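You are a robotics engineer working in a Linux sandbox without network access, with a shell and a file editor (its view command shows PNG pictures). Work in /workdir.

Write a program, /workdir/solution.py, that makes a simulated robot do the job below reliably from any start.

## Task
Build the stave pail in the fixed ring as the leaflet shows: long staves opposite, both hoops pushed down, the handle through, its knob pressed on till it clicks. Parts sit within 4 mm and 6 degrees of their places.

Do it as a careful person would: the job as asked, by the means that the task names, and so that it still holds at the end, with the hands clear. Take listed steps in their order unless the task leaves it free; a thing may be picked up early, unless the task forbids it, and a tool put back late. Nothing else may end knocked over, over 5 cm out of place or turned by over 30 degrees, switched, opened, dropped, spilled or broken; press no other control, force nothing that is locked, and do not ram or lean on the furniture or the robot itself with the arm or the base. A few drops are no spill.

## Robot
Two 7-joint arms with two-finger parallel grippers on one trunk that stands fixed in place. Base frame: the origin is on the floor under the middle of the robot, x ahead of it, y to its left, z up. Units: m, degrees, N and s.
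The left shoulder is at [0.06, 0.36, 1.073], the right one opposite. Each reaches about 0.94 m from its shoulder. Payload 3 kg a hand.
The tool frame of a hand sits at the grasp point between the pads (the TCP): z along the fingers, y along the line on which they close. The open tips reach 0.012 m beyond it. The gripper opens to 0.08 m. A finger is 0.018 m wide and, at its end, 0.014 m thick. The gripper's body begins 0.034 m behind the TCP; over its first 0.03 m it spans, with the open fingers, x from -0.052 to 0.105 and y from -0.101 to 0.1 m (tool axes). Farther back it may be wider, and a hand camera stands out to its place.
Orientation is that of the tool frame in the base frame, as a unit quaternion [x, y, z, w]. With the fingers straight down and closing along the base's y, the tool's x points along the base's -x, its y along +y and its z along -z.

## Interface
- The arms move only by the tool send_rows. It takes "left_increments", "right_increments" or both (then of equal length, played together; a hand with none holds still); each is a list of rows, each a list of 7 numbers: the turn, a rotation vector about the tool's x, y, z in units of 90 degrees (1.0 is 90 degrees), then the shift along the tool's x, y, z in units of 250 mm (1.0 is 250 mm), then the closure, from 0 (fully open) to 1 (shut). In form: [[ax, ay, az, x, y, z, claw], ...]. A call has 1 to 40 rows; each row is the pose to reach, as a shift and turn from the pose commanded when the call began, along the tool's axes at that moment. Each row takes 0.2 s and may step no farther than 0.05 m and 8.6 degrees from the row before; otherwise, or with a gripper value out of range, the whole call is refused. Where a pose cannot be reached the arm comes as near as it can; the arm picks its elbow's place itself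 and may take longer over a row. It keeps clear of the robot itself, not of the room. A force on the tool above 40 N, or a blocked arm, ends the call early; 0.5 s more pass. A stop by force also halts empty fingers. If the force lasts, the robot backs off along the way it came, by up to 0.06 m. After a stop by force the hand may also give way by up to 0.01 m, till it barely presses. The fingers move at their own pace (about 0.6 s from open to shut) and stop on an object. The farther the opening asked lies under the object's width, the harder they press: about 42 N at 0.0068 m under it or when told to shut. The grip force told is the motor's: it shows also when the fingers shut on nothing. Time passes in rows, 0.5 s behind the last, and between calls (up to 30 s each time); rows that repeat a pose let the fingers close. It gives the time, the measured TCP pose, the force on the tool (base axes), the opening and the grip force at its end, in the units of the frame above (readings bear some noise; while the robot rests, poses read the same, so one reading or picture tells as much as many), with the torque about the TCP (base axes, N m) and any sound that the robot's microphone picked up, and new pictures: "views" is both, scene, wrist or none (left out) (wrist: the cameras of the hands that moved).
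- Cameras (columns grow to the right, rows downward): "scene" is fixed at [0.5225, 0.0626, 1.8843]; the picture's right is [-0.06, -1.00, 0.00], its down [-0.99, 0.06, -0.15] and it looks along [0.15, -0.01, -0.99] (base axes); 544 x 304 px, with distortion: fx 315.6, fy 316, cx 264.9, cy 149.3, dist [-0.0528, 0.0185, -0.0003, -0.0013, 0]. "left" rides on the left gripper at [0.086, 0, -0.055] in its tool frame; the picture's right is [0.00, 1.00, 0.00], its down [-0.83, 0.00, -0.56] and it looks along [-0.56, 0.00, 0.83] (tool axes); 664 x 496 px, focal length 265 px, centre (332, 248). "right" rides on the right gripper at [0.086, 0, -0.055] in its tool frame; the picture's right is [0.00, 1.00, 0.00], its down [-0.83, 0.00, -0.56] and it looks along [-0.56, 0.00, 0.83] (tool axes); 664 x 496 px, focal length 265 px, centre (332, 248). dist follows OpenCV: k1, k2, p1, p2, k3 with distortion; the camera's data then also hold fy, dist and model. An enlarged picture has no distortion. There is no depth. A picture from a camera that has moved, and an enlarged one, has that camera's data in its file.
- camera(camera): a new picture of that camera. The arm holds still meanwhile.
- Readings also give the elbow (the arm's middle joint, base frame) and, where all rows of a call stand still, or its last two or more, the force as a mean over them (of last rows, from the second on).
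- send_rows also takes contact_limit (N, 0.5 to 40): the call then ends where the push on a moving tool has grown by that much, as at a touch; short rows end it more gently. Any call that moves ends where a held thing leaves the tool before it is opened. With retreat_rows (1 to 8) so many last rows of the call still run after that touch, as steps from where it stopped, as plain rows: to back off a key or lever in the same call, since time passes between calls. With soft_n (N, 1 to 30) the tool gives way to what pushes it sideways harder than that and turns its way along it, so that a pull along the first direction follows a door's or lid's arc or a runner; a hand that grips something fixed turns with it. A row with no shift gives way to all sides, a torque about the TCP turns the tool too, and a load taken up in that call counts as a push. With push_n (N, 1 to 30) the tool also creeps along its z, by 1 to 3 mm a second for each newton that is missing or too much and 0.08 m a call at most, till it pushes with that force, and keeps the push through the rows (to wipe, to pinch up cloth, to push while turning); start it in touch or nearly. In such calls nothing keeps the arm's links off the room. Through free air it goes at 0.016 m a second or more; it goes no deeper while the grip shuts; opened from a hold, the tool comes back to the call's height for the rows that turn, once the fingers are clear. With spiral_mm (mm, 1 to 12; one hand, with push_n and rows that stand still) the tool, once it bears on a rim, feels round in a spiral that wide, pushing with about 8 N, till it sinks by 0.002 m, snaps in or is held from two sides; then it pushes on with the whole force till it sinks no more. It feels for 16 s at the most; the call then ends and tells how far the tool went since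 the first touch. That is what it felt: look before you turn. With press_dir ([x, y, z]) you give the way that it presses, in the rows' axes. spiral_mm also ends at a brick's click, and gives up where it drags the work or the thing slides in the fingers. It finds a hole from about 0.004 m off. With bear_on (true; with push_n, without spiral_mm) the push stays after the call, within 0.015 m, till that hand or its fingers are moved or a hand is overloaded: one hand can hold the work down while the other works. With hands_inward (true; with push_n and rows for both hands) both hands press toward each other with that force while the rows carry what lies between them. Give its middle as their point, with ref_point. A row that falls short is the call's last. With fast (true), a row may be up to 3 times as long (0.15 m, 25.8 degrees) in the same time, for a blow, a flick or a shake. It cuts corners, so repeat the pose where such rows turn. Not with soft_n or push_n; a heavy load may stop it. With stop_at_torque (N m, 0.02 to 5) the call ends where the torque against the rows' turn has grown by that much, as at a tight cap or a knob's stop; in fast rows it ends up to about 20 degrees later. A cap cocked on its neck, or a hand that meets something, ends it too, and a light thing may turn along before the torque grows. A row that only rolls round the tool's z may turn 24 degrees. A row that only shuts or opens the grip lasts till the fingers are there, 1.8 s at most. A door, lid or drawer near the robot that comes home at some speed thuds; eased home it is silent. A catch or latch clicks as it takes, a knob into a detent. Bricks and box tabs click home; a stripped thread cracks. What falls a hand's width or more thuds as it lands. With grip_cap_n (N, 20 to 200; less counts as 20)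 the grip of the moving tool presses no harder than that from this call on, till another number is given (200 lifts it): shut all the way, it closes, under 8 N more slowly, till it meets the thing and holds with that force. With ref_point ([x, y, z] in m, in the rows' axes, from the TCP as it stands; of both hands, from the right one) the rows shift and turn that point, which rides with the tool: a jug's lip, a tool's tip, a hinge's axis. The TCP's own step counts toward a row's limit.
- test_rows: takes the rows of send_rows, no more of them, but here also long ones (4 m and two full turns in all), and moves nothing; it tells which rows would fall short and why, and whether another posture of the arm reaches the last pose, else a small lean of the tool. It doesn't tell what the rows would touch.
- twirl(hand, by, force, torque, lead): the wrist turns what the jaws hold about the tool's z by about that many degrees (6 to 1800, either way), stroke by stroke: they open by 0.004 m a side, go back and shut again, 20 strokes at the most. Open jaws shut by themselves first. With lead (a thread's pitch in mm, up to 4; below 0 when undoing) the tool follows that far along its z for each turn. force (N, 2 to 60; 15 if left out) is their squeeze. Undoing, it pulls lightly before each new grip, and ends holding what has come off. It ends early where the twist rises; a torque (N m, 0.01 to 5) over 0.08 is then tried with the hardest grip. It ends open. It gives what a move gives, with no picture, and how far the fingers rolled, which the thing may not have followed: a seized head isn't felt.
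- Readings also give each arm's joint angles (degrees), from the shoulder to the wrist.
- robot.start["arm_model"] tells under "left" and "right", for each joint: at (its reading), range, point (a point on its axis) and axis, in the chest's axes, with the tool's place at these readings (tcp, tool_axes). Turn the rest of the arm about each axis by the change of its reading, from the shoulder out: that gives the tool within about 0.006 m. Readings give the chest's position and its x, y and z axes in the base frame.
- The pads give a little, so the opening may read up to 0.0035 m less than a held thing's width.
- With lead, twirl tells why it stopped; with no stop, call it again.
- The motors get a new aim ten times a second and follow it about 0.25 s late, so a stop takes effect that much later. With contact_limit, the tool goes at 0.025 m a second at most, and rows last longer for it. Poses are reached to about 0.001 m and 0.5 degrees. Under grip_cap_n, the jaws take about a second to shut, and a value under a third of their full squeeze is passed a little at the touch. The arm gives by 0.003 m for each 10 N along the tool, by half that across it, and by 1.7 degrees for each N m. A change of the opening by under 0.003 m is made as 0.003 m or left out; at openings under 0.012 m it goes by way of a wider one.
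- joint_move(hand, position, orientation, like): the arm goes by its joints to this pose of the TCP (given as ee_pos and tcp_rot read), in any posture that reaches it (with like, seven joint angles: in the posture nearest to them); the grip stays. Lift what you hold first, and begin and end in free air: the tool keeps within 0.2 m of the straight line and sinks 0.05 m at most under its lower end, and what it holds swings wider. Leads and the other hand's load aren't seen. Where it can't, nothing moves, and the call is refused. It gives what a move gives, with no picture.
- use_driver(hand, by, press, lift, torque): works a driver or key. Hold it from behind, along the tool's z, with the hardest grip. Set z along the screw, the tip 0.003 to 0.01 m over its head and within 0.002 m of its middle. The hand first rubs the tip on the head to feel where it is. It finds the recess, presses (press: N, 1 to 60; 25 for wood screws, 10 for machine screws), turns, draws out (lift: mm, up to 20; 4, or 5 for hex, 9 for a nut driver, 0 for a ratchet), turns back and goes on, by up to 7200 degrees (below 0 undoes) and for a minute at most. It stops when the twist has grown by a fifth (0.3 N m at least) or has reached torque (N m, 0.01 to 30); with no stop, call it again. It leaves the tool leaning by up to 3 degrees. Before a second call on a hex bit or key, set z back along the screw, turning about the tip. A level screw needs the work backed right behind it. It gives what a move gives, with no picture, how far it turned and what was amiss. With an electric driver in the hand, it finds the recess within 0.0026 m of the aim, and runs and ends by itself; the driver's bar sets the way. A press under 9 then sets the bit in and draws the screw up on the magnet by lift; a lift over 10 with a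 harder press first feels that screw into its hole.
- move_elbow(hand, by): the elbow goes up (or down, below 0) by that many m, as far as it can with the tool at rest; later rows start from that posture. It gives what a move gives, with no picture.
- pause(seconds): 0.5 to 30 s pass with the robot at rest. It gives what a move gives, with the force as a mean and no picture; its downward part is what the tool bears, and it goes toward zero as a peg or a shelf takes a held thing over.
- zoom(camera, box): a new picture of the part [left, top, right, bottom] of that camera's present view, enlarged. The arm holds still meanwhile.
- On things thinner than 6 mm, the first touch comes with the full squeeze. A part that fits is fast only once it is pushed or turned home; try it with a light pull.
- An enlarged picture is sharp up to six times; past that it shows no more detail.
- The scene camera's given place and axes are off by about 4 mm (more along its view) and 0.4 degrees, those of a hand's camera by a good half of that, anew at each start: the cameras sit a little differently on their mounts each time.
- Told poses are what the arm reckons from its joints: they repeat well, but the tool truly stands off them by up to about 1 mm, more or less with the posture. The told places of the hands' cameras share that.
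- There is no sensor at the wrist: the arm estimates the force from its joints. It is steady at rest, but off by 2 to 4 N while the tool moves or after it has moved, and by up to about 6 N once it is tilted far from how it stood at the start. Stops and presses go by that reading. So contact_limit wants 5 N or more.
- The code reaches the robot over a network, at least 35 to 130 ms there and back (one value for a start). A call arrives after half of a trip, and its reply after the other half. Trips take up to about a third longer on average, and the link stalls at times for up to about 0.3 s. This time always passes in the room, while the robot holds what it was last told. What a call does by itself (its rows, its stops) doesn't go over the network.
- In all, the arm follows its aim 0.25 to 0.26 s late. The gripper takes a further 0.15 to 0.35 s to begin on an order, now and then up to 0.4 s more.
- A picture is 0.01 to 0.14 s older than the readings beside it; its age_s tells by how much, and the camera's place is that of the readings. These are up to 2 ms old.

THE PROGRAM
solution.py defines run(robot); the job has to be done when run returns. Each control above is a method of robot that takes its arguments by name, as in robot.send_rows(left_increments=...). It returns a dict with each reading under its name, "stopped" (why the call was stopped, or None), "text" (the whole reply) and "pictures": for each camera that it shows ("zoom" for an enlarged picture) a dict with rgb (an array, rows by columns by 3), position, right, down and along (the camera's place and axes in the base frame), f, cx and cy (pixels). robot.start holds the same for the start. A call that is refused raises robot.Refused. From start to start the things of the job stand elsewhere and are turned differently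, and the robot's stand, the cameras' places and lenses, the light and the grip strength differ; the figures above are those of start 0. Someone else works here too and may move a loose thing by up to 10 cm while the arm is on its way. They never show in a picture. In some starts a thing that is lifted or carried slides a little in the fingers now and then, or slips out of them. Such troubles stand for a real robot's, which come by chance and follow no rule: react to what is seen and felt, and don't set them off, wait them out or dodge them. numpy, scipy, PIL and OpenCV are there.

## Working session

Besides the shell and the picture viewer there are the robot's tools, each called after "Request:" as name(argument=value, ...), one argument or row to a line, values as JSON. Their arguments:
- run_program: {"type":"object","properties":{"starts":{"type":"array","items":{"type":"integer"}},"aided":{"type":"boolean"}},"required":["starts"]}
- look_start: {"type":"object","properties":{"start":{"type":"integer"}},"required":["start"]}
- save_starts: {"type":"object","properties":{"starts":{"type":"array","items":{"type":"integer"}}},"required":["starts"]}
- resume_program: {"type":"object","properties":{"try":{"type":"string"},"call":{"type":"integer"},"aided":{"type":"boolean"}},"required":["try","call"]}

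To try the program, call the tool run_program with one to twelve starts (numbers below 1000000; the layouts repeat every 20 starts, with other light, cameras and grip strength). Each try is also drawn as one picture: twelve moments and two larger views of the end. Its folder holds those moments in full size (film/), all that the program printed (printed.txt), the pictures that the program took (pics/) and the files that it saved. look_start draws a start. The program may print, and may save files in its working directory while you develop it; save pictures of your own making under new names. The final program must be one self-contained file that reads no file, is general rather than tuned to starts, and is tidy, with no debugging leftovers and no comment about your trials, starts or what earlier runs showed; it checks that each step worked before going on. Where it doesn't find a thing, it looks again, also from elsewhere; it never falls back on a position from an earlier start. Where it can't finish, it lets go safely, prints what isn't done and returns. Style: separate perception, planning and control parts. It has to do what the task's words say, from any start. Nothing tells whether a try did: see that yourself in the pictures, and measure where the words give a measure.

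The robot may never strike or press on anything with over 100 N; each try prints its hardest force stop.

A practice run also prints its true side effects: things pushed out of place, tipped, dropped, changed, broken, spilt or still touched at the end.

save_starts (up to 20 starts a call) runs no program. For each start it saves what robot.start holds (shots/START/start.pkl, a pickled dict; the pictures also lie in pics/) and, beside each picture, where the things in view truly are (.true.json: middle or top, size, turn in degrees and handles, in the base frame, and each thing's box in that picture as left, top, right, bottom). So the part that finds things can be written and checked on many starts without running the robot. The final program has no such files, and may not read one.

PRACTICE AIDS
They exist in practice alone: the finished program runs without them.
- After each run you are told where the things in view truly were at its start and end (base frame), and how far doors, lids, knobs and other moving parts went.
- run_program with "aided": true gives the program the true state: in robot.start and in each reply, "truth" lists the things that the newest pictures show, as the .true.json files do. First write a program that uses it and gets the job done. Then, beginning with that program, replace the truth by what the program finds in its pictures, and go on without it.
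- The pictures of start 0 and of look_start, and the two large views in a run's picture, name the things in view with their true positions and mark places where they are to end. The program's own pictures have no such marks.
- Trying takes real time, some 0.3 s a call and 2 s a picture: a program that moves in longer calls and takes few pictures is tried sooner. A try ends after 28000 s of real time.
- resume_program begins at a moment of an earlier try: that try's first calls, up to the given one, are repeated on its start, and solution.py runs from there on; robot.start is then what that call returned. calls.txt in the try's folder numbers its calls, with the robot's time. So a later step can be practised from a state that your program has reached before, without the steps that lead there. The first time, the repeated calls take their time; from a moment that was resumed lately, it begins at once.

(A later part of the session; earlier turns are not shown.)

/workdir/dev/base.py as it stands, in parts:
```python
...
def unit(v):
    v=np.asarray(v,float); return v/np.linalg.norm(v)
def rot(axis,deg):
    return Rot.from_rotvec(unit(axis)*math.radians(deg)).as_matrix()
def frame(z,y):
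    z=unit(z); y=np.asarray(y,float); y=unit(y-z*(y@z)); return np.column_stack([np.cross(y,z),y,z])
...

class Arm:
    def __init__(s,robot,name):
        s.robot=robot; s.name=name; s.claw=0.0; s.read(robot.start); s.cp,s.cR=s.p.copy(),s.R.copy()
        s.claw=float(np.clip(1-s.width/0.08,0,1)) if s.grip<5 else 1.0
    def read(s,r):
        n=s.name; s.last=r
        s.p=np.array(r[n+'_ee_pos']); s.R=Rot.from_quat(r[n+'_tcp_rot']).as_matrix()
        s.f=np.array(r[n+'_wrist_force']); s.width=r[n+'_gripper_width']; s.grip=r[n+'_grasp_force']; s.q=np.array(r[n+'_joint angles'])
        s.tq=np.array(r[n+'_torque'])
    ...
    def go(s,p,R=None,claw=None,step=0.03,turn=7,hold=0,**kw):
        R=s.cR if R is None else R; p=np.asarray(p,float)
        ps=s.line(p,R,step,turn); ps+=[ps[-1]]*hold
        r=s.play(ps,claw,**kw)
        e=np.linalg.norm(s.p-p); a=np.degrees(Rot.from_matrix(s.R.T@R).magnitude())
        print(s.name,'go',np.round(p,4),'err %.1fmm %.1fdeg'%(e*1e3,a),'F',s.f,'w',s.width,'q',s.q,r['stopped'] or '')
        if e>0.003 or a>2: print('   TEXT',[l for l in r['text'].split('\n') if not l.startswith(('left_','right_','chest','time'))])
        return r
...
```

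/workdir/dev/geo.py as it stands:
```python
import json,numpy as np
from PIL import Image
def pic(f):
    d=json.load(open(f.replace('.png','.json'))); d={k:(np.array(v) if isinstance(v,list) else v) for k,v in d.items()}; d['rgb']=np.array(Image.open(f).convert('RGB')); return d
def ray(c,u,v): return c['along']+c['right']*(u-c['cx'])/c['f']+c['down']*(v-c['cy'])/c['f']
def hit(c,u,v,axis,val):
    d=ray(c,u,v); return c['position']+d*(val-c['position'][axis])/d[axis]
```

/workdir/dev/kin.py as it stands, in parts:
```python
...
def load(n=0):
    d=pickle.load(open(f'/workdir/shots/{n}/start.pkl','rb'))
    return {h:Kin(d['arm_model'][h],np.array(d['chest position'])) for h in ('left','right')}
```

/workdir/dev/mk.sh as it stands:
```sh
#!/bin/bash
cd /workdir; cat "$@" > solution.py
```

View /workdir/pics/m.png

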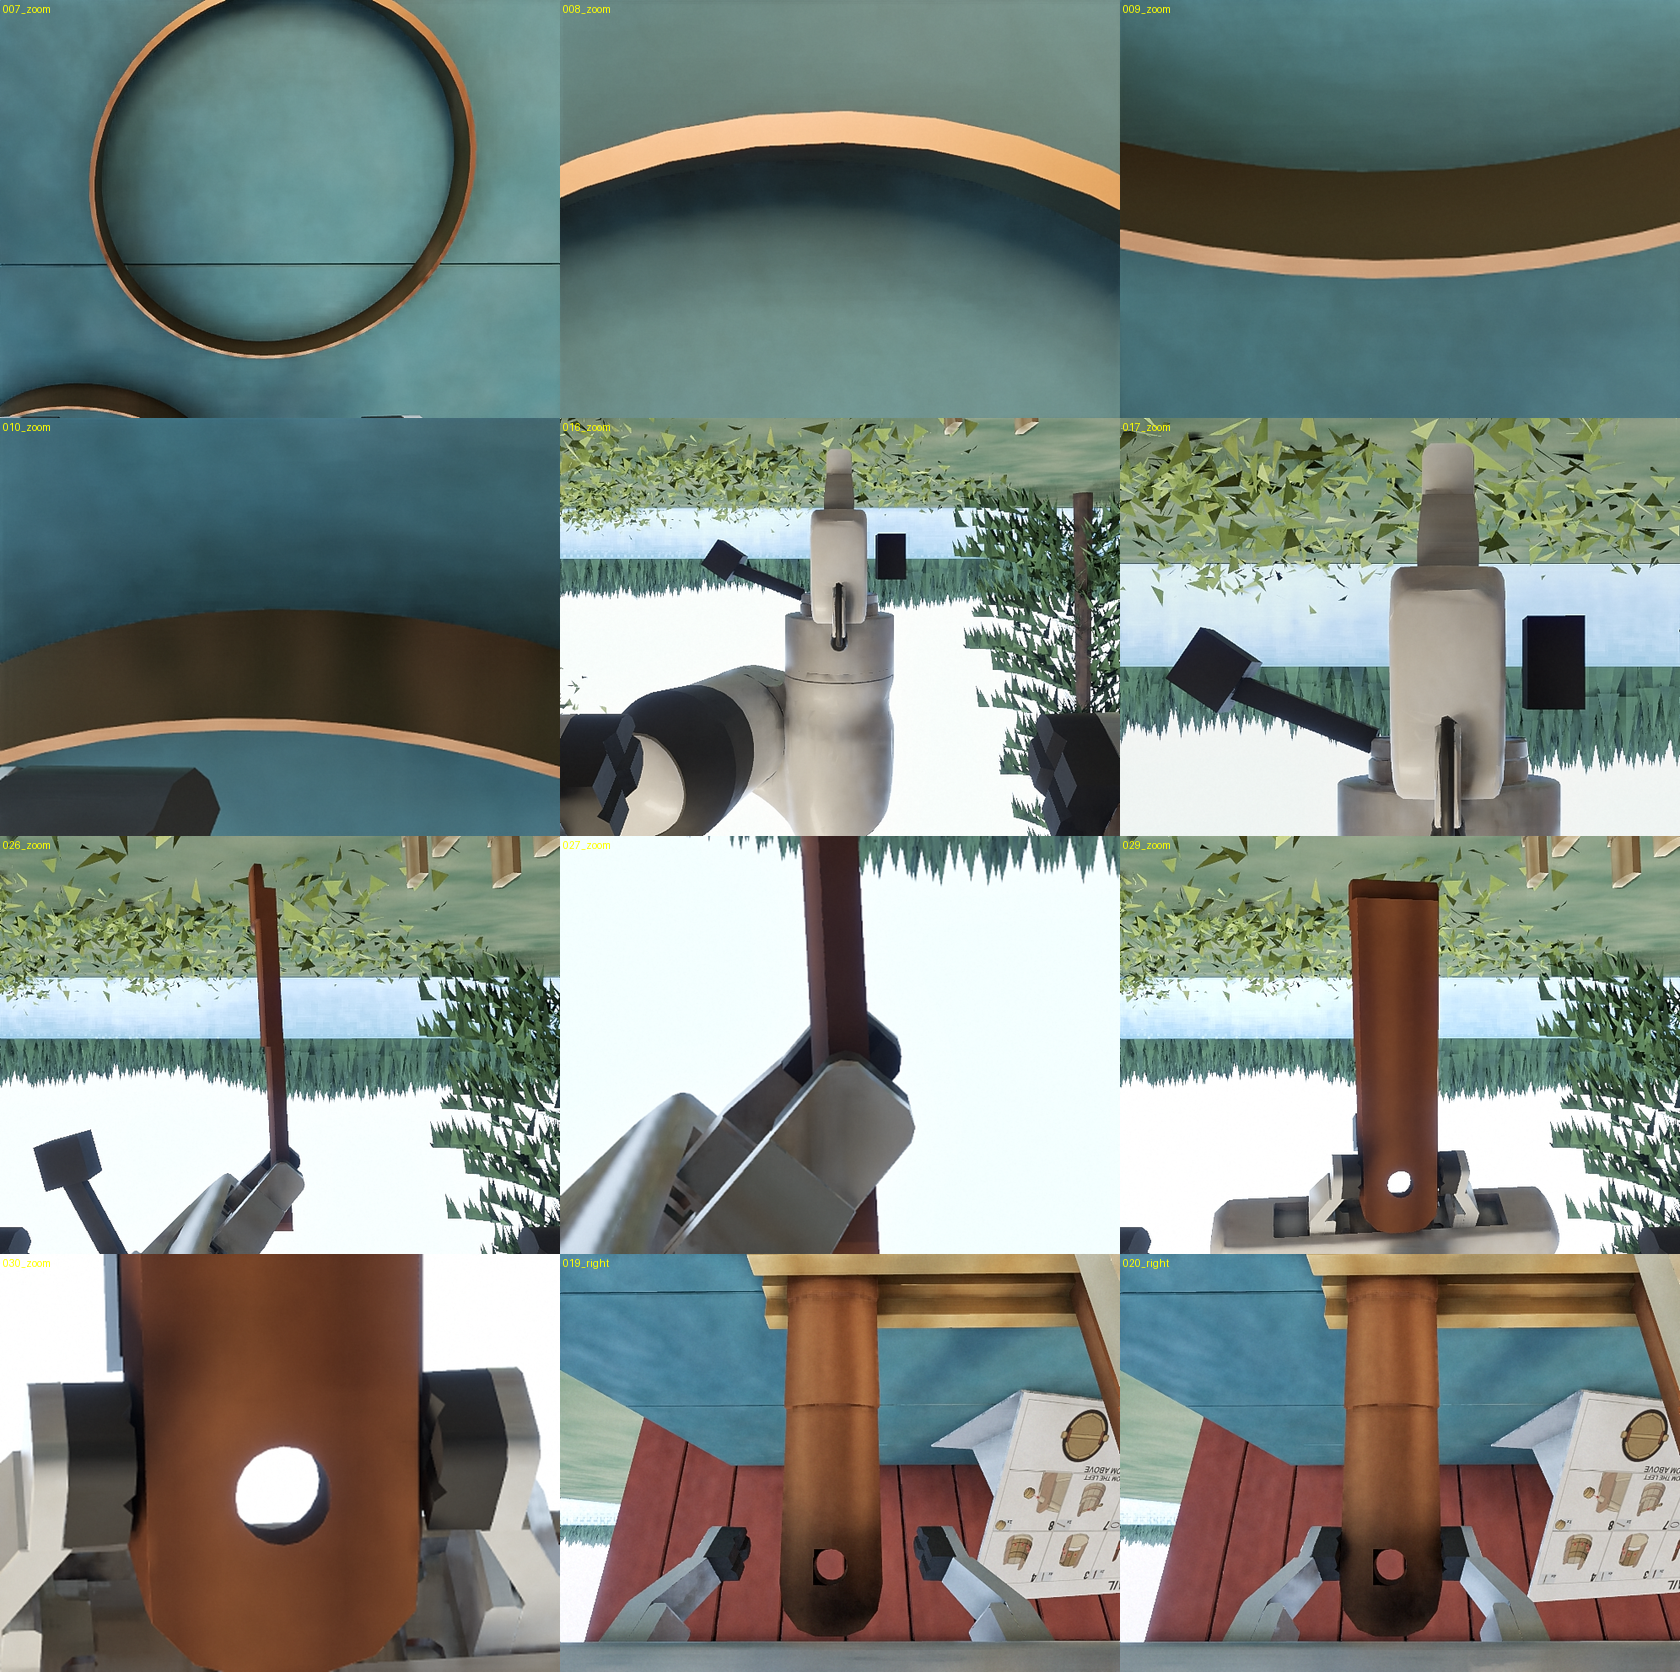

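```bash
cd /workdir; python3 -c "
import sys; sys.path.insert(0,'dev')
from geo import *
np.set_printoptions(precision=1,suppress=True)
def M(f,col,row,pts,axis,val,run='006',W=560,H=418,off=0):
    k=664/W
    c=pic('runs/%s_start16/pics/%s_zoom.png'%(run,f))
    for n,(u,v) in pts.items(): print(f,n,hit(c,(u-col*W)*k,(v-row*H)*k,axis,val)*1e3-off)
M('008',1,0,dict(o=(843,111),i=(843,143)),2,0.752)
M('009',2,0,dict(o=(1376,278),i=(1376,260)),2,0.752)
M('009',2,0,dict(foot=(1376,171)),2,0.74)
M('010',0,1,dict(o=(280,718),i=(280,730)),2,0.758)
M('010',0,1,dict(foot=(280,609)),2,0.74)
o=np.array([550,-200,930])
M('017',2,1,dict(c1=(1203,628),c2=(1167,678),c3=(1218,713),c4=(1258,660),s1=(1240,688),s2=(1378,740),b1=(1523,617),b2=(1584,709)),1,-0.2+0.012,off=o)
M('017',2,1,dict(h1=(1391,568),h2=(1505,568),h3=(1395,797)),1,-0.2+0.095,off=o)
M('017',2,1,dict(f1=(1423,444),f2=(1474,490),f3=(1417,565)),1,-0.2+0.054,off=o)
M('016',1,1,dict(w1=(786,615),w2=(893,615),w3=(890,760),l1=(740,666),l2=(640,710)),1,-0.2,off=o)
M('030',0,3,dict(l=(236,1495),r=(329,1495),t=(284,1446),b=(284,1545),eL=(144,1495),eR=(418,1495)),1,-0.12+0.003)
M('029',2,2,dict(foot=(1394,881),reb=(1394,898),hole=(1400,1183),top=(1398,1232)),1,-0.12+0.0)
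print('ring')
M('007',0,0,dict(bot=(330,109),bot2=(262,437)),2,0.767,'004',664,496)
for z in (0.765,0.767,0.770):
  print(z)
  M('007',0,0,dict(cham=(411,150),out=(553,110),inn=(352,150)),2,z,'004',664,496)
  M('006',1,2,dict(corner=(985,1197),inn=(985,1146),cham=(985,1128)),2,z,'004',664,496)
  M('005',0,2,dict(corner=(326,1342),cham=(326,1407),out=(326,1488)),2,z,'004',664,496)
  M('004',1,0,dict(chamL=(762,705),chamR=(1222,705),outL=(713,690),outR=(1270,690),outF=(992,942),chamF=(992,917),chamN=(992,496)),2,z,'004',664,496)
  M('012',0,2,dict(corner=(311,1251),cham=(311,1236),out=(311,1147)),2,z,'004',664,496)
M('012',0,2,dict(foot=(311,999)),2,0.74,'004',664,496)
M('010',0,1,dict(tip=(245,760),a=(400,706),b=(400,818),ch=(285,706)),2,0.758,'004',664,496)
M('011',1,1,dict(end=(1136,750),a=(1000,650),b=(1000,858),n=(905,699),c1=(945,650),c2=(1075,651)),2,0.758,'004',664,496)
"

```

```text
008 o [617.2 446.2 752. ]
008 i [619.3 446.5 752. ]
009 o [772.1 444.7 752. ]
009 i [770.  444.5 752. ]
009 foot [770.1 445.7 740. ]
010 o [802.1 342.  758. ]
010 i [804.2 341.6 758. ]
010 foot [802.3 336.6 740. ]
017 c1 [-96.2  12.   51.9]
017 c2 [-109.9   12.    71. ]
017 c3 [-90.5  12.   84.4]
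017 c4 [-75.2  12.   64.2]
017 s1 [-82.   12.   74.9]
017 s2 [-29.4  12.   94.7]
017 b1 [26.  12.  47.8]
017 b2 [49.2 12.  82.9]
017 h1 [-19.5  95.   37.5]
017 h2 [15.1 95.  37.5]
017 h3 [-18.3  95.  107.1]
017 f1 [-10.9  54.   -9.1]
017 f2 [ 6.5 54.   6.7]
017 f3 [-13.   54.   32.3]
016 w1 [-45.1   0.  111.9]
016 w2 [ 40.8   0.  111.9]
016 w3 [ 38.3   0.  228.3]
016 l1 [-82.    0.  152.8]
016 l2 [-162.5    0.   188.2]
030 l [ 542.2 -117.  1074.6]
030 r [ 555.5 -117.  1074.6]
030 t [ 549.  -117.  1067.6]
030 b [ 549.  -117.  1081.7]
030 eL [ 529.1 -117.  1074.6]
030 eR [ 568.1 -117.  1074.6]
029 foot [ 545.2 -120.   913.3]
029 reb [ 545.2 -120.   922.4]
029 hole [ 548.3 -120.  1074.7]
029 top [ 547.2 -120.  1101. ]
ring
007 bot [787.7 172.3 767. ]
007 bot2 [836.4 172.6 767. ]
0.765
007 cham [794.1 184.6 765. ]
007 out [788.8 201.2 765. ]
007 inn [794. 177. 765.]
006 corner [734.   98.2 765. ]
006 inn [728.2  98.2 765. ]
006 cham [726.2  98.2 765. ]
005 corner [892.7  98.2 765. ]
005 cham [905.2  98.2 765. ]
005 out [921.7  98.1 765. ]
004 chamL [1228.   -95.4  765. ]
004 chamR [1231.   285.3  765. ]
004 outL [1199.7 -127.5  765. ]
004 outR [1203.1  317.2  765. ]
004 outF [2318.7   86.4  765. ]
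004 chamF [2081.1   88.2  765. ]
004 chamN [960.5  96.7 765. ]
012 corner [734.7  98.1 765. ]
012 cham [731.5  98.4 765. ]
012 out [713.7 100.  765. ]
0.767
007 cham [793.2 183.7 767. ]
007 out [788.  200.1 767. ]
007 inn [793.2 176.2 767. ]
006 corner [733.8  98.2 767. ]
006 inn [728.   98.2 767. ]
006 cham [726.1  98.2 767. ]
005 corner [890.8  98.3 767. ]
005 cham [903.2  98.2 767. ]
005 out [919.5  98.1 767. ]
004 chamL [1222.6  -93.3  767. ]
004 chamR [1225.5  283.3  767. ]
004 outL [1194.6 -125.1  767. ]
004 outR [1197.9  314.9  767. ]
004 outF [2301.8   86.5  767. ]
004 chamF [2066.7   88.3  767. ]
004 chamN [958.   96.7 767. ]
012 corner [732.4  98.6 767. ]
012 cham [729.3  98.9 767. ]
012 out [711.7 100.4 767. ]
0.77
007 cham [792.  182.3 770. ]
007 out [786.8 198.5 770. ]
007 inn [791.9 175.  770. ]
006 corner [733.4  98.2 770. ]
006 inn [727.8  98.2 770. ]
006 cham [725.9  98.2 770. ]
005 corner [888.   98.3 770. ]
005 cham [900.1  98.2 770. ]
005 out [916.2  98.1 770. ]
004 chamL [1214.5  -90.3  770. ]
004 chamR [1217.4  280.4  770. ]
004 outL [1187.  -121.5  770. ]
004 outR [1190.2  311.5  770. ]
004 outF [2276.5   86.7  770. ]
004 chamF [2045.1   88.5  770. ]
004 chamN [954.1  96.7 770. ]
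012 corner [729.   99.3 770. ]
012 cham [725.9  99.5 770. ]
012 out [708.7 101.1 770. ]
012 foot [707.9  97.4 740. ]
010 tip [646.   40.8 758. ]
010 a [639.9  58.8 758. ]
010 b [653.   55.4 758. ]
010 ch [639.8  46.9 758. ]
011 end [645.5 225.2 758. ]
011 a [634.3 207.7 758. ]
011 b [658.5 214.4 758. ]
011 n [639.6 199.4 758. ]
011 c1 [634.3 202.1 758. ]
011 c2 [634.4 215.3 758. ]
```

```bash
cd /workdir; cat > dev/enum.py <<'E'
import sys; sys.path.insert(0,'/workdir/dev')
from base import *; from kin import *
K=load(); LEAN=math.tan(math.radians(4))
def stave_pts(H):
    P=[]
    for h in np.r_[np.arange(0,H,0.006),H]:
        ri=0.0698-LEAN*h; ro=0.084-LEAN*h-0.0023*(h>0.0275)-0.0021*(h>0.0915)
        for a in np.radians(np.linspace(-18,18,7)):
            P.append([ri,ri*np.tan(a),h]); P.append([ro*np.cos(a),ro*np.sin(a),h])
    return np.array(P)
def boxes(w):
    B=[((-.021,.021),(-.102,.102),(-.07,-.034)),((-.032,.032),(-.102,.102),(-.11,-.07)),((-.052,-.02),(-.02,.02),(-.085,-.046)),((.072,.11),(-.015,.015),(-.086,-.05)),((.02,.08),(-.007,.007),(-.1,-.068)),((-.042,.042),(-.042,.042),(-.26,-.1))]
    for s in (1,-1):
        B+= [((-.009,.009),sorted((s*w/2,s*(w/2+.014))),(-.008,.011)),((-.011,.011),sorted((s*w/2,s*(w/2+.02))),(-.018,-.008)),((-.011,.011),sorted((s*w/2,s*(w/2+.027))),(-.034,-.018))]
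    B=np.array(B); return B.mean(2),(B[:,:,1]-B[:,:,0])/2
def clear(p,R,w,P,skip=0):
    c,h=boxes(w); Q=(P-p)@R; d=np.abs(Q[:,None]-c)-h
    d=np.linalg.norm(np.maximum(d,0),axis=2)+np.minimum(d.max(2),0)
    return (d[:,:6] if skip else d).min()
def grip(kind,phi,flip,H,depth):
    up=unit([-LEAN,0,1]); n=unit([1,0,LEAN]); t=np.array([0,1.,0]); h=H-depth
    if kind=='face': return np.array([0.0746-LEAN*h,0,h]),frame(rot(n,phi)@-up,n*flip)
    return np.array([0.0755-LEAN*h,0,h]),frame(rot(t,phi)@-up,t*flip)
def stretch(hand,p,R):
    d=p-np.array([0.06,0.36 if hand=='left' else -0.36,1.073]); a=d@R[:,2]; b=np.linalg.norm(d-a*R[:,2]); return np.hypot(a-.207,b-.088)
def q7(hand,p,R):
    k=K[hand]; best=None
    for s in (-130,-40,60):
        q0=k.at.copy(); q0[6]=s; q0[0]=20 if abs(p[1]-k.pt[0][1])>0.2 else 0
        q,e=k.ik(p,R,q0,it=60)
        if e<1e-3: return q
    return None
def pose(c,az,z): return np.array([c[0],c[1],z]),rot([0,0,1],az)
def scan(name,T,H,obst,hands=('left','right')):
    own=stave_pts(H)@T[1].T+T[0]
    for hand in hands:
      for kind in ('face','edge'):
        for flip in (1,-1):
            out=[]
            for phi in range(-90,91,10):
                g,G=grip(kind,phi,flip,H,0.013 if H<.15 else 0.018); p=T[0]+T[1]@g; R=T[1]@G
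                s=stretch(hand,p,R)
                if s>0.716: continue
                c=min(clear(p,R,0.02 if kind=='face' else 0.056,obst),clear(p,R,0.02,own,1)+0.005)
                if c<0.002: continue
                q=q7(hand,p,R)
                if q is None: continue
                out.append('%d(%d,c%d,j%d)'%(phi,(0.719-s)*1e3,c*1e3,q[6]))
            if out: print(name,hand,kind,flip,' '.join(out if len(out)<6 else out[:2]+['..',out[len(out)//2],'..']+out[-2:]))
if __name__=='__main__':
    C=(0.81,0.1); table=np.array([[x,y,0.771] for x in np.arange(.6,1,.02) for y in np.arange(-.4,.4,.02)])
    obst=table
    for az in [90,-90,-18,18,-54,54,126,162,234,198]:
        H=0.19 if abs(az)==90 else 0.125; T=pose(C,az,0.755)
        scan('slot%d'%az,T,H,obst); obst=np.r_[obst,stave_pts(H)@T[1].T+T[0]]
    rack=[(0.854,-0.263),(0.854,-0.097),(0.649,-0.097),(0.649,-0.18),(0.649,-0.263),(0.717,-0.097),(0.717,-0.18),(0.717,-0.263),(0.785,-0.097),(0.785,-0.18)]
    Ts=[(pose((x+(0.0706 if x>.8 else 0.0728),y),180,0.748),0.19 if x>.8 else .125) for x,y in rack]
    for i,(T,H) in enumerate(Ts):
        o=np.concatenate([table]+[stave_pts(h)@t[1].T+t[0] for t,h in Ts[i+1:]])
        scan('rack%s'%(rack[i],),T,H,o)
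E
mv dev/enum.py dev/enumg.py; time python3 dev/enumg.py
```

```text
slot90 left face 1 -70(153,c13,j-91) -60(154,c12,j20) .. -30(117,c13,j15) .. -10(59,c17,j14) 0(24,c20,j13)
slot90 left face -1 -90(153,c17,j-14) -80(151,c15,j-18) .. -40(137,c12,j-123) .. -10(59,c17,j-155) 0(24,c20,j-159)
slot90 left edge 1 -20(3,c19,j110) -10(14,c19,j108) .. 40(52,c22,j78) .. 80(50,c31,j58) 90(45,c34,j55)
slot90 left edge -1 -20(3,c19,j-66) -10(14,c19,j-68) .. 40(52,c22,j-98) .. 80(50,c31,j-120) 90(45,c34,j-123)
slot90 right face 1 -70(12,c13,j69) -60(9,c12,j47)
slot90 right face -1 -90(10,c17,j-45) -80(13,c15,j-57) -70(12,c13,j-74) -60(9,c12,j-93)
slot-90 left face 1 10(26,c16,j-153) 20(55,c15,j-147) .. 50(108,c11,j-98) .. 80(114,c15,j-14) 90(114,c17,j-11)
slot-90 left face -1 10(26,c16,j17) 20(55,c15,j18) .. 50(108,c11,j-3) .. 80(114,c15,j10) 90(114,c17,j10)
slot-90 left edge 1 -10(6,c4,j-73)
slot-90 left edge -1 -50(38,c13,j73) -40(34,c21,j81) -30(27,c20,j88) -20(18,c19,j96) -10(6,c19,j103)
slot-90 right face 1 20(9,c15,j-142) 30(34,c13,j-132) .. 60(76,c12,j-79) .. 80(81,c15,j-37) 90(80,c17,j-28)
slot-90 right face -1 20(9,c15,j29) 30(34,c13,j29) .. 50(68,c11,j17) .. 60(76,c12,j55) 70(80,c13,j47)
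slot-90 right edge 1 40(6,c22,j96) 50(14,c24,j87) .. 70(22,c29,j71) .. 80(22,c31,j65) 90(18,c34,j60)
slot-90 right edge -1 40(6,c22,j-81) 50(14,c24,j-90) .. 70(22,c29,j-107) .. 80(22,c31,j-113) 90(18,c34,j-119)
slot162 left face 1 0(65,c2,j85)
slot162 left face -1 0(65,c10,j-89)
slot198 left face -1 0(54,c2,j-53)
rack(0.854, -0.263) right edge 1 10(19,c20,j-169) 20(52,c20,j-166) .. 40(103,c22,j-151) .. 60(122,c26,j-106) 70(119,c29,j-23)
rack(0.854, -0.263) right edge -1 10(19,c20,j3) 20(52,c20,j1) .. 40(103,c22,j-10) .. 60(122,c2,j-77) 70(119,c10,j-117)
rack(0.854, -0.097) left edge 1 70(5,c18,j-92) 80(7,c9,j-71)
rack(0.854, -0.097) right edge 1 20(14,c20,j-156) 30(41,c21,j-149) .. 50(77,c24,j-121) .. 70(86,c18,j-37) 80(85,c9,j-18)
rack(0.854, -0.097) right edge -1 20(14,c20,j14) 30(41,c21,j13) 40(63,c22,j8) 50(77,c15,j-1) 60(85,c2,j25)
rack(0.649, -0.097) left face 1 10(66,c12,j114) 20(84,c9,j105) .. 50(121,c5,j69) .. 80(125,c9,j41) 90(120,c10,j35)
rack(0.649, -0.097) left face -1 -10(22,c12,j-49) 0(45,c15,j-53) .. 30(100,c7,j-81) .. 60(126,c6,j-120) 70(127,c6,j-130)
rack(0.649, -0.097) left edge 1 -10(15,c8,j-143) 0(45,c7,j-139) .. 40(135,c9,j-95) .. 80(156,c14,j-28) 90(152,c14,j-23)
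rack(0.649, -0.097) left edge -1 -10(15,c8,j30) 0(45,c7,j31) .. 40(135,c9,j35) .. 70(156,c13,j73) 80(156,c14,j116)
rack(0.649, -0.097) right face 1 -10(156,c12,j-78) 0(143,c15,j-68) .. 40(75,c6,j-47) .. 70(25,c7,j-49) 80(11,c9,j-53)
rack(0.649, -0.097) right face -1 -20(168,c9,j85) -10(156,c12,j96) .. 20(110,c9,j116) .. 40(75,c6,j116) 50(57,c5,j116)
rack(0.649, -0.097) right edge 1 -20(72,c6,j-159) -10(108,c8,j-158) .. 40(245,c9,j-87) .. 80(260,c14,j-12) 90(259,c14,j-9)
rack(0.649, -0.097) right edge -1 -20(72,c7,j14) -10(108,c8,j15) .. 30(228,c8,j15) .. 60(259,c12,j-94) 70(260,c13,j116)
rack(0.649, -0.18) left face 1 20(36,c9,j114) 30(54,c7,j104) 40(67,c6,j91) 50(77,c3,j78)
rack(0.649, -0.18) left face -1 10(15,c12,j-53) 20(36,c9,j-60) 30(54,c7,j-70) 40(67,c6,j-83) 50(77,c3,j-97)
rack(0.649, -0.18) left edge 1 10(19,c7,j-131) 20(43,c8,j-123) .. 50(88,c11,j-82) .. 80(98,c14,j-39) 90(95,c14,j-32)
rack(0.649, -0.18) left edge -1 10(19,c7,j40) 20(43,c8,j43) .. 40(78,c9,j46) .. 60(95,c12,j36) 70(98,c13,j87)
rack(0.649, -0.18) right face 1 -10(180,c12,j-83) 0(171,c15,j-72) .. 20(147,c9,j-55) .. 40(118,c6,j-46) 50(103,c3,j-44)
rack(0.649, -0.18) right face -1 -20(188,c9,j81) -10(180,c12,j92) .. 20(147,c9,j116) .. 40(118,c6,j116) 50(103,c3,j116)
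rack(0.649, -0.18) right edge 1 -20(98,c6,j-163) -10(135,c8,j-161) .. 40(277,c9,j-76) .. 80(285,c14,j-11) 90(287,c14,j-9)
rack(0.649, -0.18) right edge -1 -20(98,c7,j11) -10(135,c8,j12) .. 30(260,c8,j7) .. 60(287,c12,j-97) 70(285,c13,j116)
rack(0.649, -0.263) left face 1 40(16,c6,j105) 50(27,c3,j92)
rack(0.649, -0.263) left face -1 40(16,c6,j-70) 50(27,c3,j-84)
rack(0.649, -0.263) left edge 1 40(15,c26,j-106) 50(26,c27,j-93) .. 70(35,c30,j-65) .. 80(35,c32,j-55) 90(32,c32,j-47)
rack(0.649, -0.263) left edge -1 40(15,c26,j55) 50(26,c27,j54) 60(32,c29,j56) 70(35,c30,j93) 80(35,c19,j96)
rack(0.649, -0.263) right face 1 -70(182,c6,j-138) -60(189,c6,j-134) .. -10(194,c12,j-91) .. 40(154,c6,j-49) 50(142,c3,j-45)
rack(0.649, -0.263) right face -1 -90(163,c10,j35) -80(173,c9,j37) .. -20(197,c9,j73) .. 40(154,c6,j116) 50(142,c3,j116)
rack(0.649, -0.263) right edge 1 -40(38,c6,j-170) -30(75,c13,j-170) .. 10(225,c25,j-164) .. 50(304,c27,j-28) 60(303,c29,j-16)
rack(0.649, -0.263) right edge -1 -20(114,c7,j4) -10(152,c19,j5) .. 20(256,c25,j4) .. 50(304,c27,j-131) 60(303,c29,j116)
rack(0.717, -0.097) left face 1 10(9,c12,j115) 20(26,c9,j107) .. 50(61,c5,j77) .. 80(66,c9,j51) 90(61,c10,j46)
rack(0.717, -0.097) left face -1 10(9,c12,j-61) 20(26,c9,j-68) .. 40(52,c6,j-88) .. 60(66,c6,j-110) 70(67,c6,j-120)
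rack(0.717, -0.097) left edge 1 10(19,c7,j-139) 20(45,c8,j-132) .. 50(96,c11,j-88) .. 80(106,c14,j-31) 90(104,c14,j-24)
rack(0.717, -0.097) left edge -1 10(19,c7,j31) 20(45,c8,j34) .. 40(84,c9,j33) .. 60(103,c12,j69) 70(106,c12,j64)
rack(0.717, -0.097) right face 1 -10(92,c12,j-78) 0(80,c15,j-70) .. 20(50,c9,j-59) .. 30(34,c7,j-57) 40(18,c6,j-56)
rack(0.717, -0.097) right face -1 -20(103,c9,j87) -10(92,c12,j96) .. 10(65,c12,j111) .. 20(50,c9,j116) 30(34,c7,j116)
rack(0.717, -0.097) right edge 1 -20(8,c8,j-160) -10(45,c8,j-159) .. 40(184,c9,j-109) .. 80(200,c14,j-12) 90(200,c14,j-9)
rack(0.717, -0.097) right edge -1 -20(8,c7,j15) -10(45,c8,j14) .. 30(167,c8,j11) .. 60(199,c12,j23) 70(200,c12,j-77)
rack(0.717, -0.18) left face 1 40(11,c6,j100) 50(21,c3,j89)
rack(0.717, -0.18) left face -1 40(11,c6,j-76) 50(21,c3,j-88)
rack(0.717, -0.18) left edge 1 30(14,c8,j-123) 40(30,c9,j-111) .. 60(49,c12,j-78) .. 80(53,c14,j-47) 90(50,c14,j-37)
rack(0.717, -0.18) left edge -1 30(14,c8,j43) 40(30,c9,j44) 50(42,c11,j41) 60(49,c12,j41) 70(52,c12,j78)
rack(0.717, -0.18) right face 1 -10(114,c12,j-82) 0(105,c15,j-74) .. 20(83,c9,j-60) .. 40(58,c6,j-53) 50(44,c3,j-52)
rack(0.717, -0.18) right face -1 -20(121,c9,j83) -10(114,c12,j92) .. 10(95,c12,j108) .. 20(83,c9,j115) 30(71,c7,j116)
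rack(0.717, -0.18) right edge 1 -20(32,c8,j-163) -10(69,c8,j-162) .. 40(213,c9,j-110) .. 80(222,c14,j-10) 90(224,c14,j-8)
rack(0.717, -0.18) right edge -1 -20(32,c7,j10) -10(69,c8,j10) .. 30(195,c8,j5) .. 60(225,c12,j-106) 70(222,c12,j116)
rack(0.717, -0.263) right face 1 -70(116,c6,j-131) -60(122,c13,j-127) .. -10(126,c22,j-90) .. 40(90,c14,j-55) 50(80,c3,j-52)
rack(0.717, -0.263) right face -1 -90(100,c15,j43) -80(109,c15,j44) .. -20(129,c19,j76) .. 30(100,c16,j116) 40(90,c14,j116)
rack(0.717, -0.263) right edge 1 -30(8,c24,j-170) -20(46,c24,j-170) .. 20(189,c25,j-159) .. 50(240,c27,j-38) 60(240,c29,j-18)
rack(0.717, -0.263) right edge -1 -30(8,c24,j4) -20(46,c24,j4) .. 20(189,c25,j1) .. 50(240,c27,j-2) 60(240,c25,j-115)
rack(0.785, -0.097) left face 1 60(4,c13,j83) 70(6,c14,j75) 80(5,c15,j69)
rack(0.785, -0.097) left face -1 60(4,c13,j-95) 70(6,c6,j-104)
rack(0.785, -0.097) left edge 1 30(12,c8,j-132) 40(30,c9,j-120) .. 60(49,c12,j-83) .. 80(53,c14,j-40) 90(51,c14,j-30)
rack(0.785, -0.097) left edge -1 30(12,c8,j34) 40(30,c9,j34) 50(42,c11,j30) 60(49,c12,j28) 70(53,c8,j61)
rack(0.785, -0.097) right face 1 -10(27,c18,j-78) 0(16,c25,j-72) 10(3,c22,j-68)
rack(0.785, -0.097) right face -1 -20(37,c12,j91) -10(27,c22,j98) 0(16,c25,j104) 10(3,c22,j109)
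rack(0.785, -0.097) right edge 1 0(17,c7,j-159) 10(50,c7,j-155) .. 50(134,c11,j-96) .. 80(138,c14,j-12) 90(139,c14,j-8)
rack(0.785, -0.097) right edge -1 0(17,c7,j14) 10(50,c7,j13) .. 40(123,c9,j0) .. 60(138,c12,j21) 70(138,c8,j-86)
rack(0.785, -0.18) left edge 1 70(3,c30,j-83) 80(4,c32,j-67)
rack(0.785, -0.18) left edge -1 70(3,c8,j76)
rack(0.785, -0.18) right face 1 -70(57,c4,j-120) -60(60,c13,j-116) .. -20(54,c19,j-89) .. 20(19,c19,j-66) 30(8,c16,j-65)
rack(0.785, -0.18) right face -1 -90(45,c15,j53) -80(51,c15,j54) .. -30(58,c16,j79) .. 20(19,c19,j109) 30(8,c16,j112)
rack(0.785, -0.18) right edge 1 -10(3,c24,j-164) 0(40,c25,j-162) .. 40(149,c26,j-126) .. 80(158,c32,j-11) 90(161,c32,j-7)
rack(0.785, -0.18) right edge -1 -10(3,c24,j10) 0(40,c25,j9) .. 30(131,c25,j4) .. 60(162,c26,j4) 70(159,c8,j116)
real	0m6.370s
user	0m6.052s
sys	0m0.459s
```

```bash
cd /workdir; sed -i "s/        print(s.name,'go'/        if VERB or r['stopped'] or e>0.003: print(s.name,'go'/; s/^class Arm:/VERB=True\nnp.set_printoptions(suppress=True,precision=4,linewidth=200)\nclass Arm:/" dev/base.py; cat > dev/t1.py <<'E'
VERB=False
def run(robot):
    A=Arm(robot,'right')
    G=frame([-0.07,0,-1],[-1,0,0])
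    for x,y in [(0.649,-0.263),(0.649,-0.18),(0.649,-0.097),(0.717,-0.263),(0.717,-0.18),(0.717,-0.097),(0.785,-0.18),(0.785,-0.097)]:
        g=np.array([x+0.0055,y,0.862])
        A.go(g+[0,0,0.06],G,claw=0.7,step=0.045,turn=8)
        A.go(g,G,step=0.02)
        A.go(g,G,claw=1)
        w0=A.width
        r1=A.go(g+[0,0,0.14],G,step=0.02)
        r2=A.go([0.62,0.0,1.02],rot([0,0,1],40)@G)
        r3=A.go(g+[0,0,0.14],G,views='scene')
        T=[t for t in r3['truth'] if t['name']=='short stave']
        t=min(T,key=lambda t:np.linalg.norm(np.array(t['centre'])-(A.p-[0.005,0,0.052])))
        d=(np.array(t['centre'])-A.p)*1e3-[-5.5,0,-52]
        if np.linalg.norm(d)>2.5 or t['tilt']>1 or any(r['stopped'] for r in (r1,r2,r3)): print((x,y),'t',r3['time'],np.round(d,1),t['yaw'],t['tilt'],w0,A.width,A.grip)
        if A.width<0.005: print('LOST'); return
        A.go(g+[0,0,0.04]-d*1e-3*(np.linalg.norm(d)>2.5),G); A.go(g+[0,0,0.001]-d*1e-3*(np.linalg.norm(d)>2.5),G,step=0.01)
        A.go(A.cp,claw=0.7); A.go(A.cp+[0,0,0.06])
    print('grip',w0,r1['right_grasp_force'])
E
dev/mk.sh dev/base.py dev/t1.py
```

```text
(no output)
```

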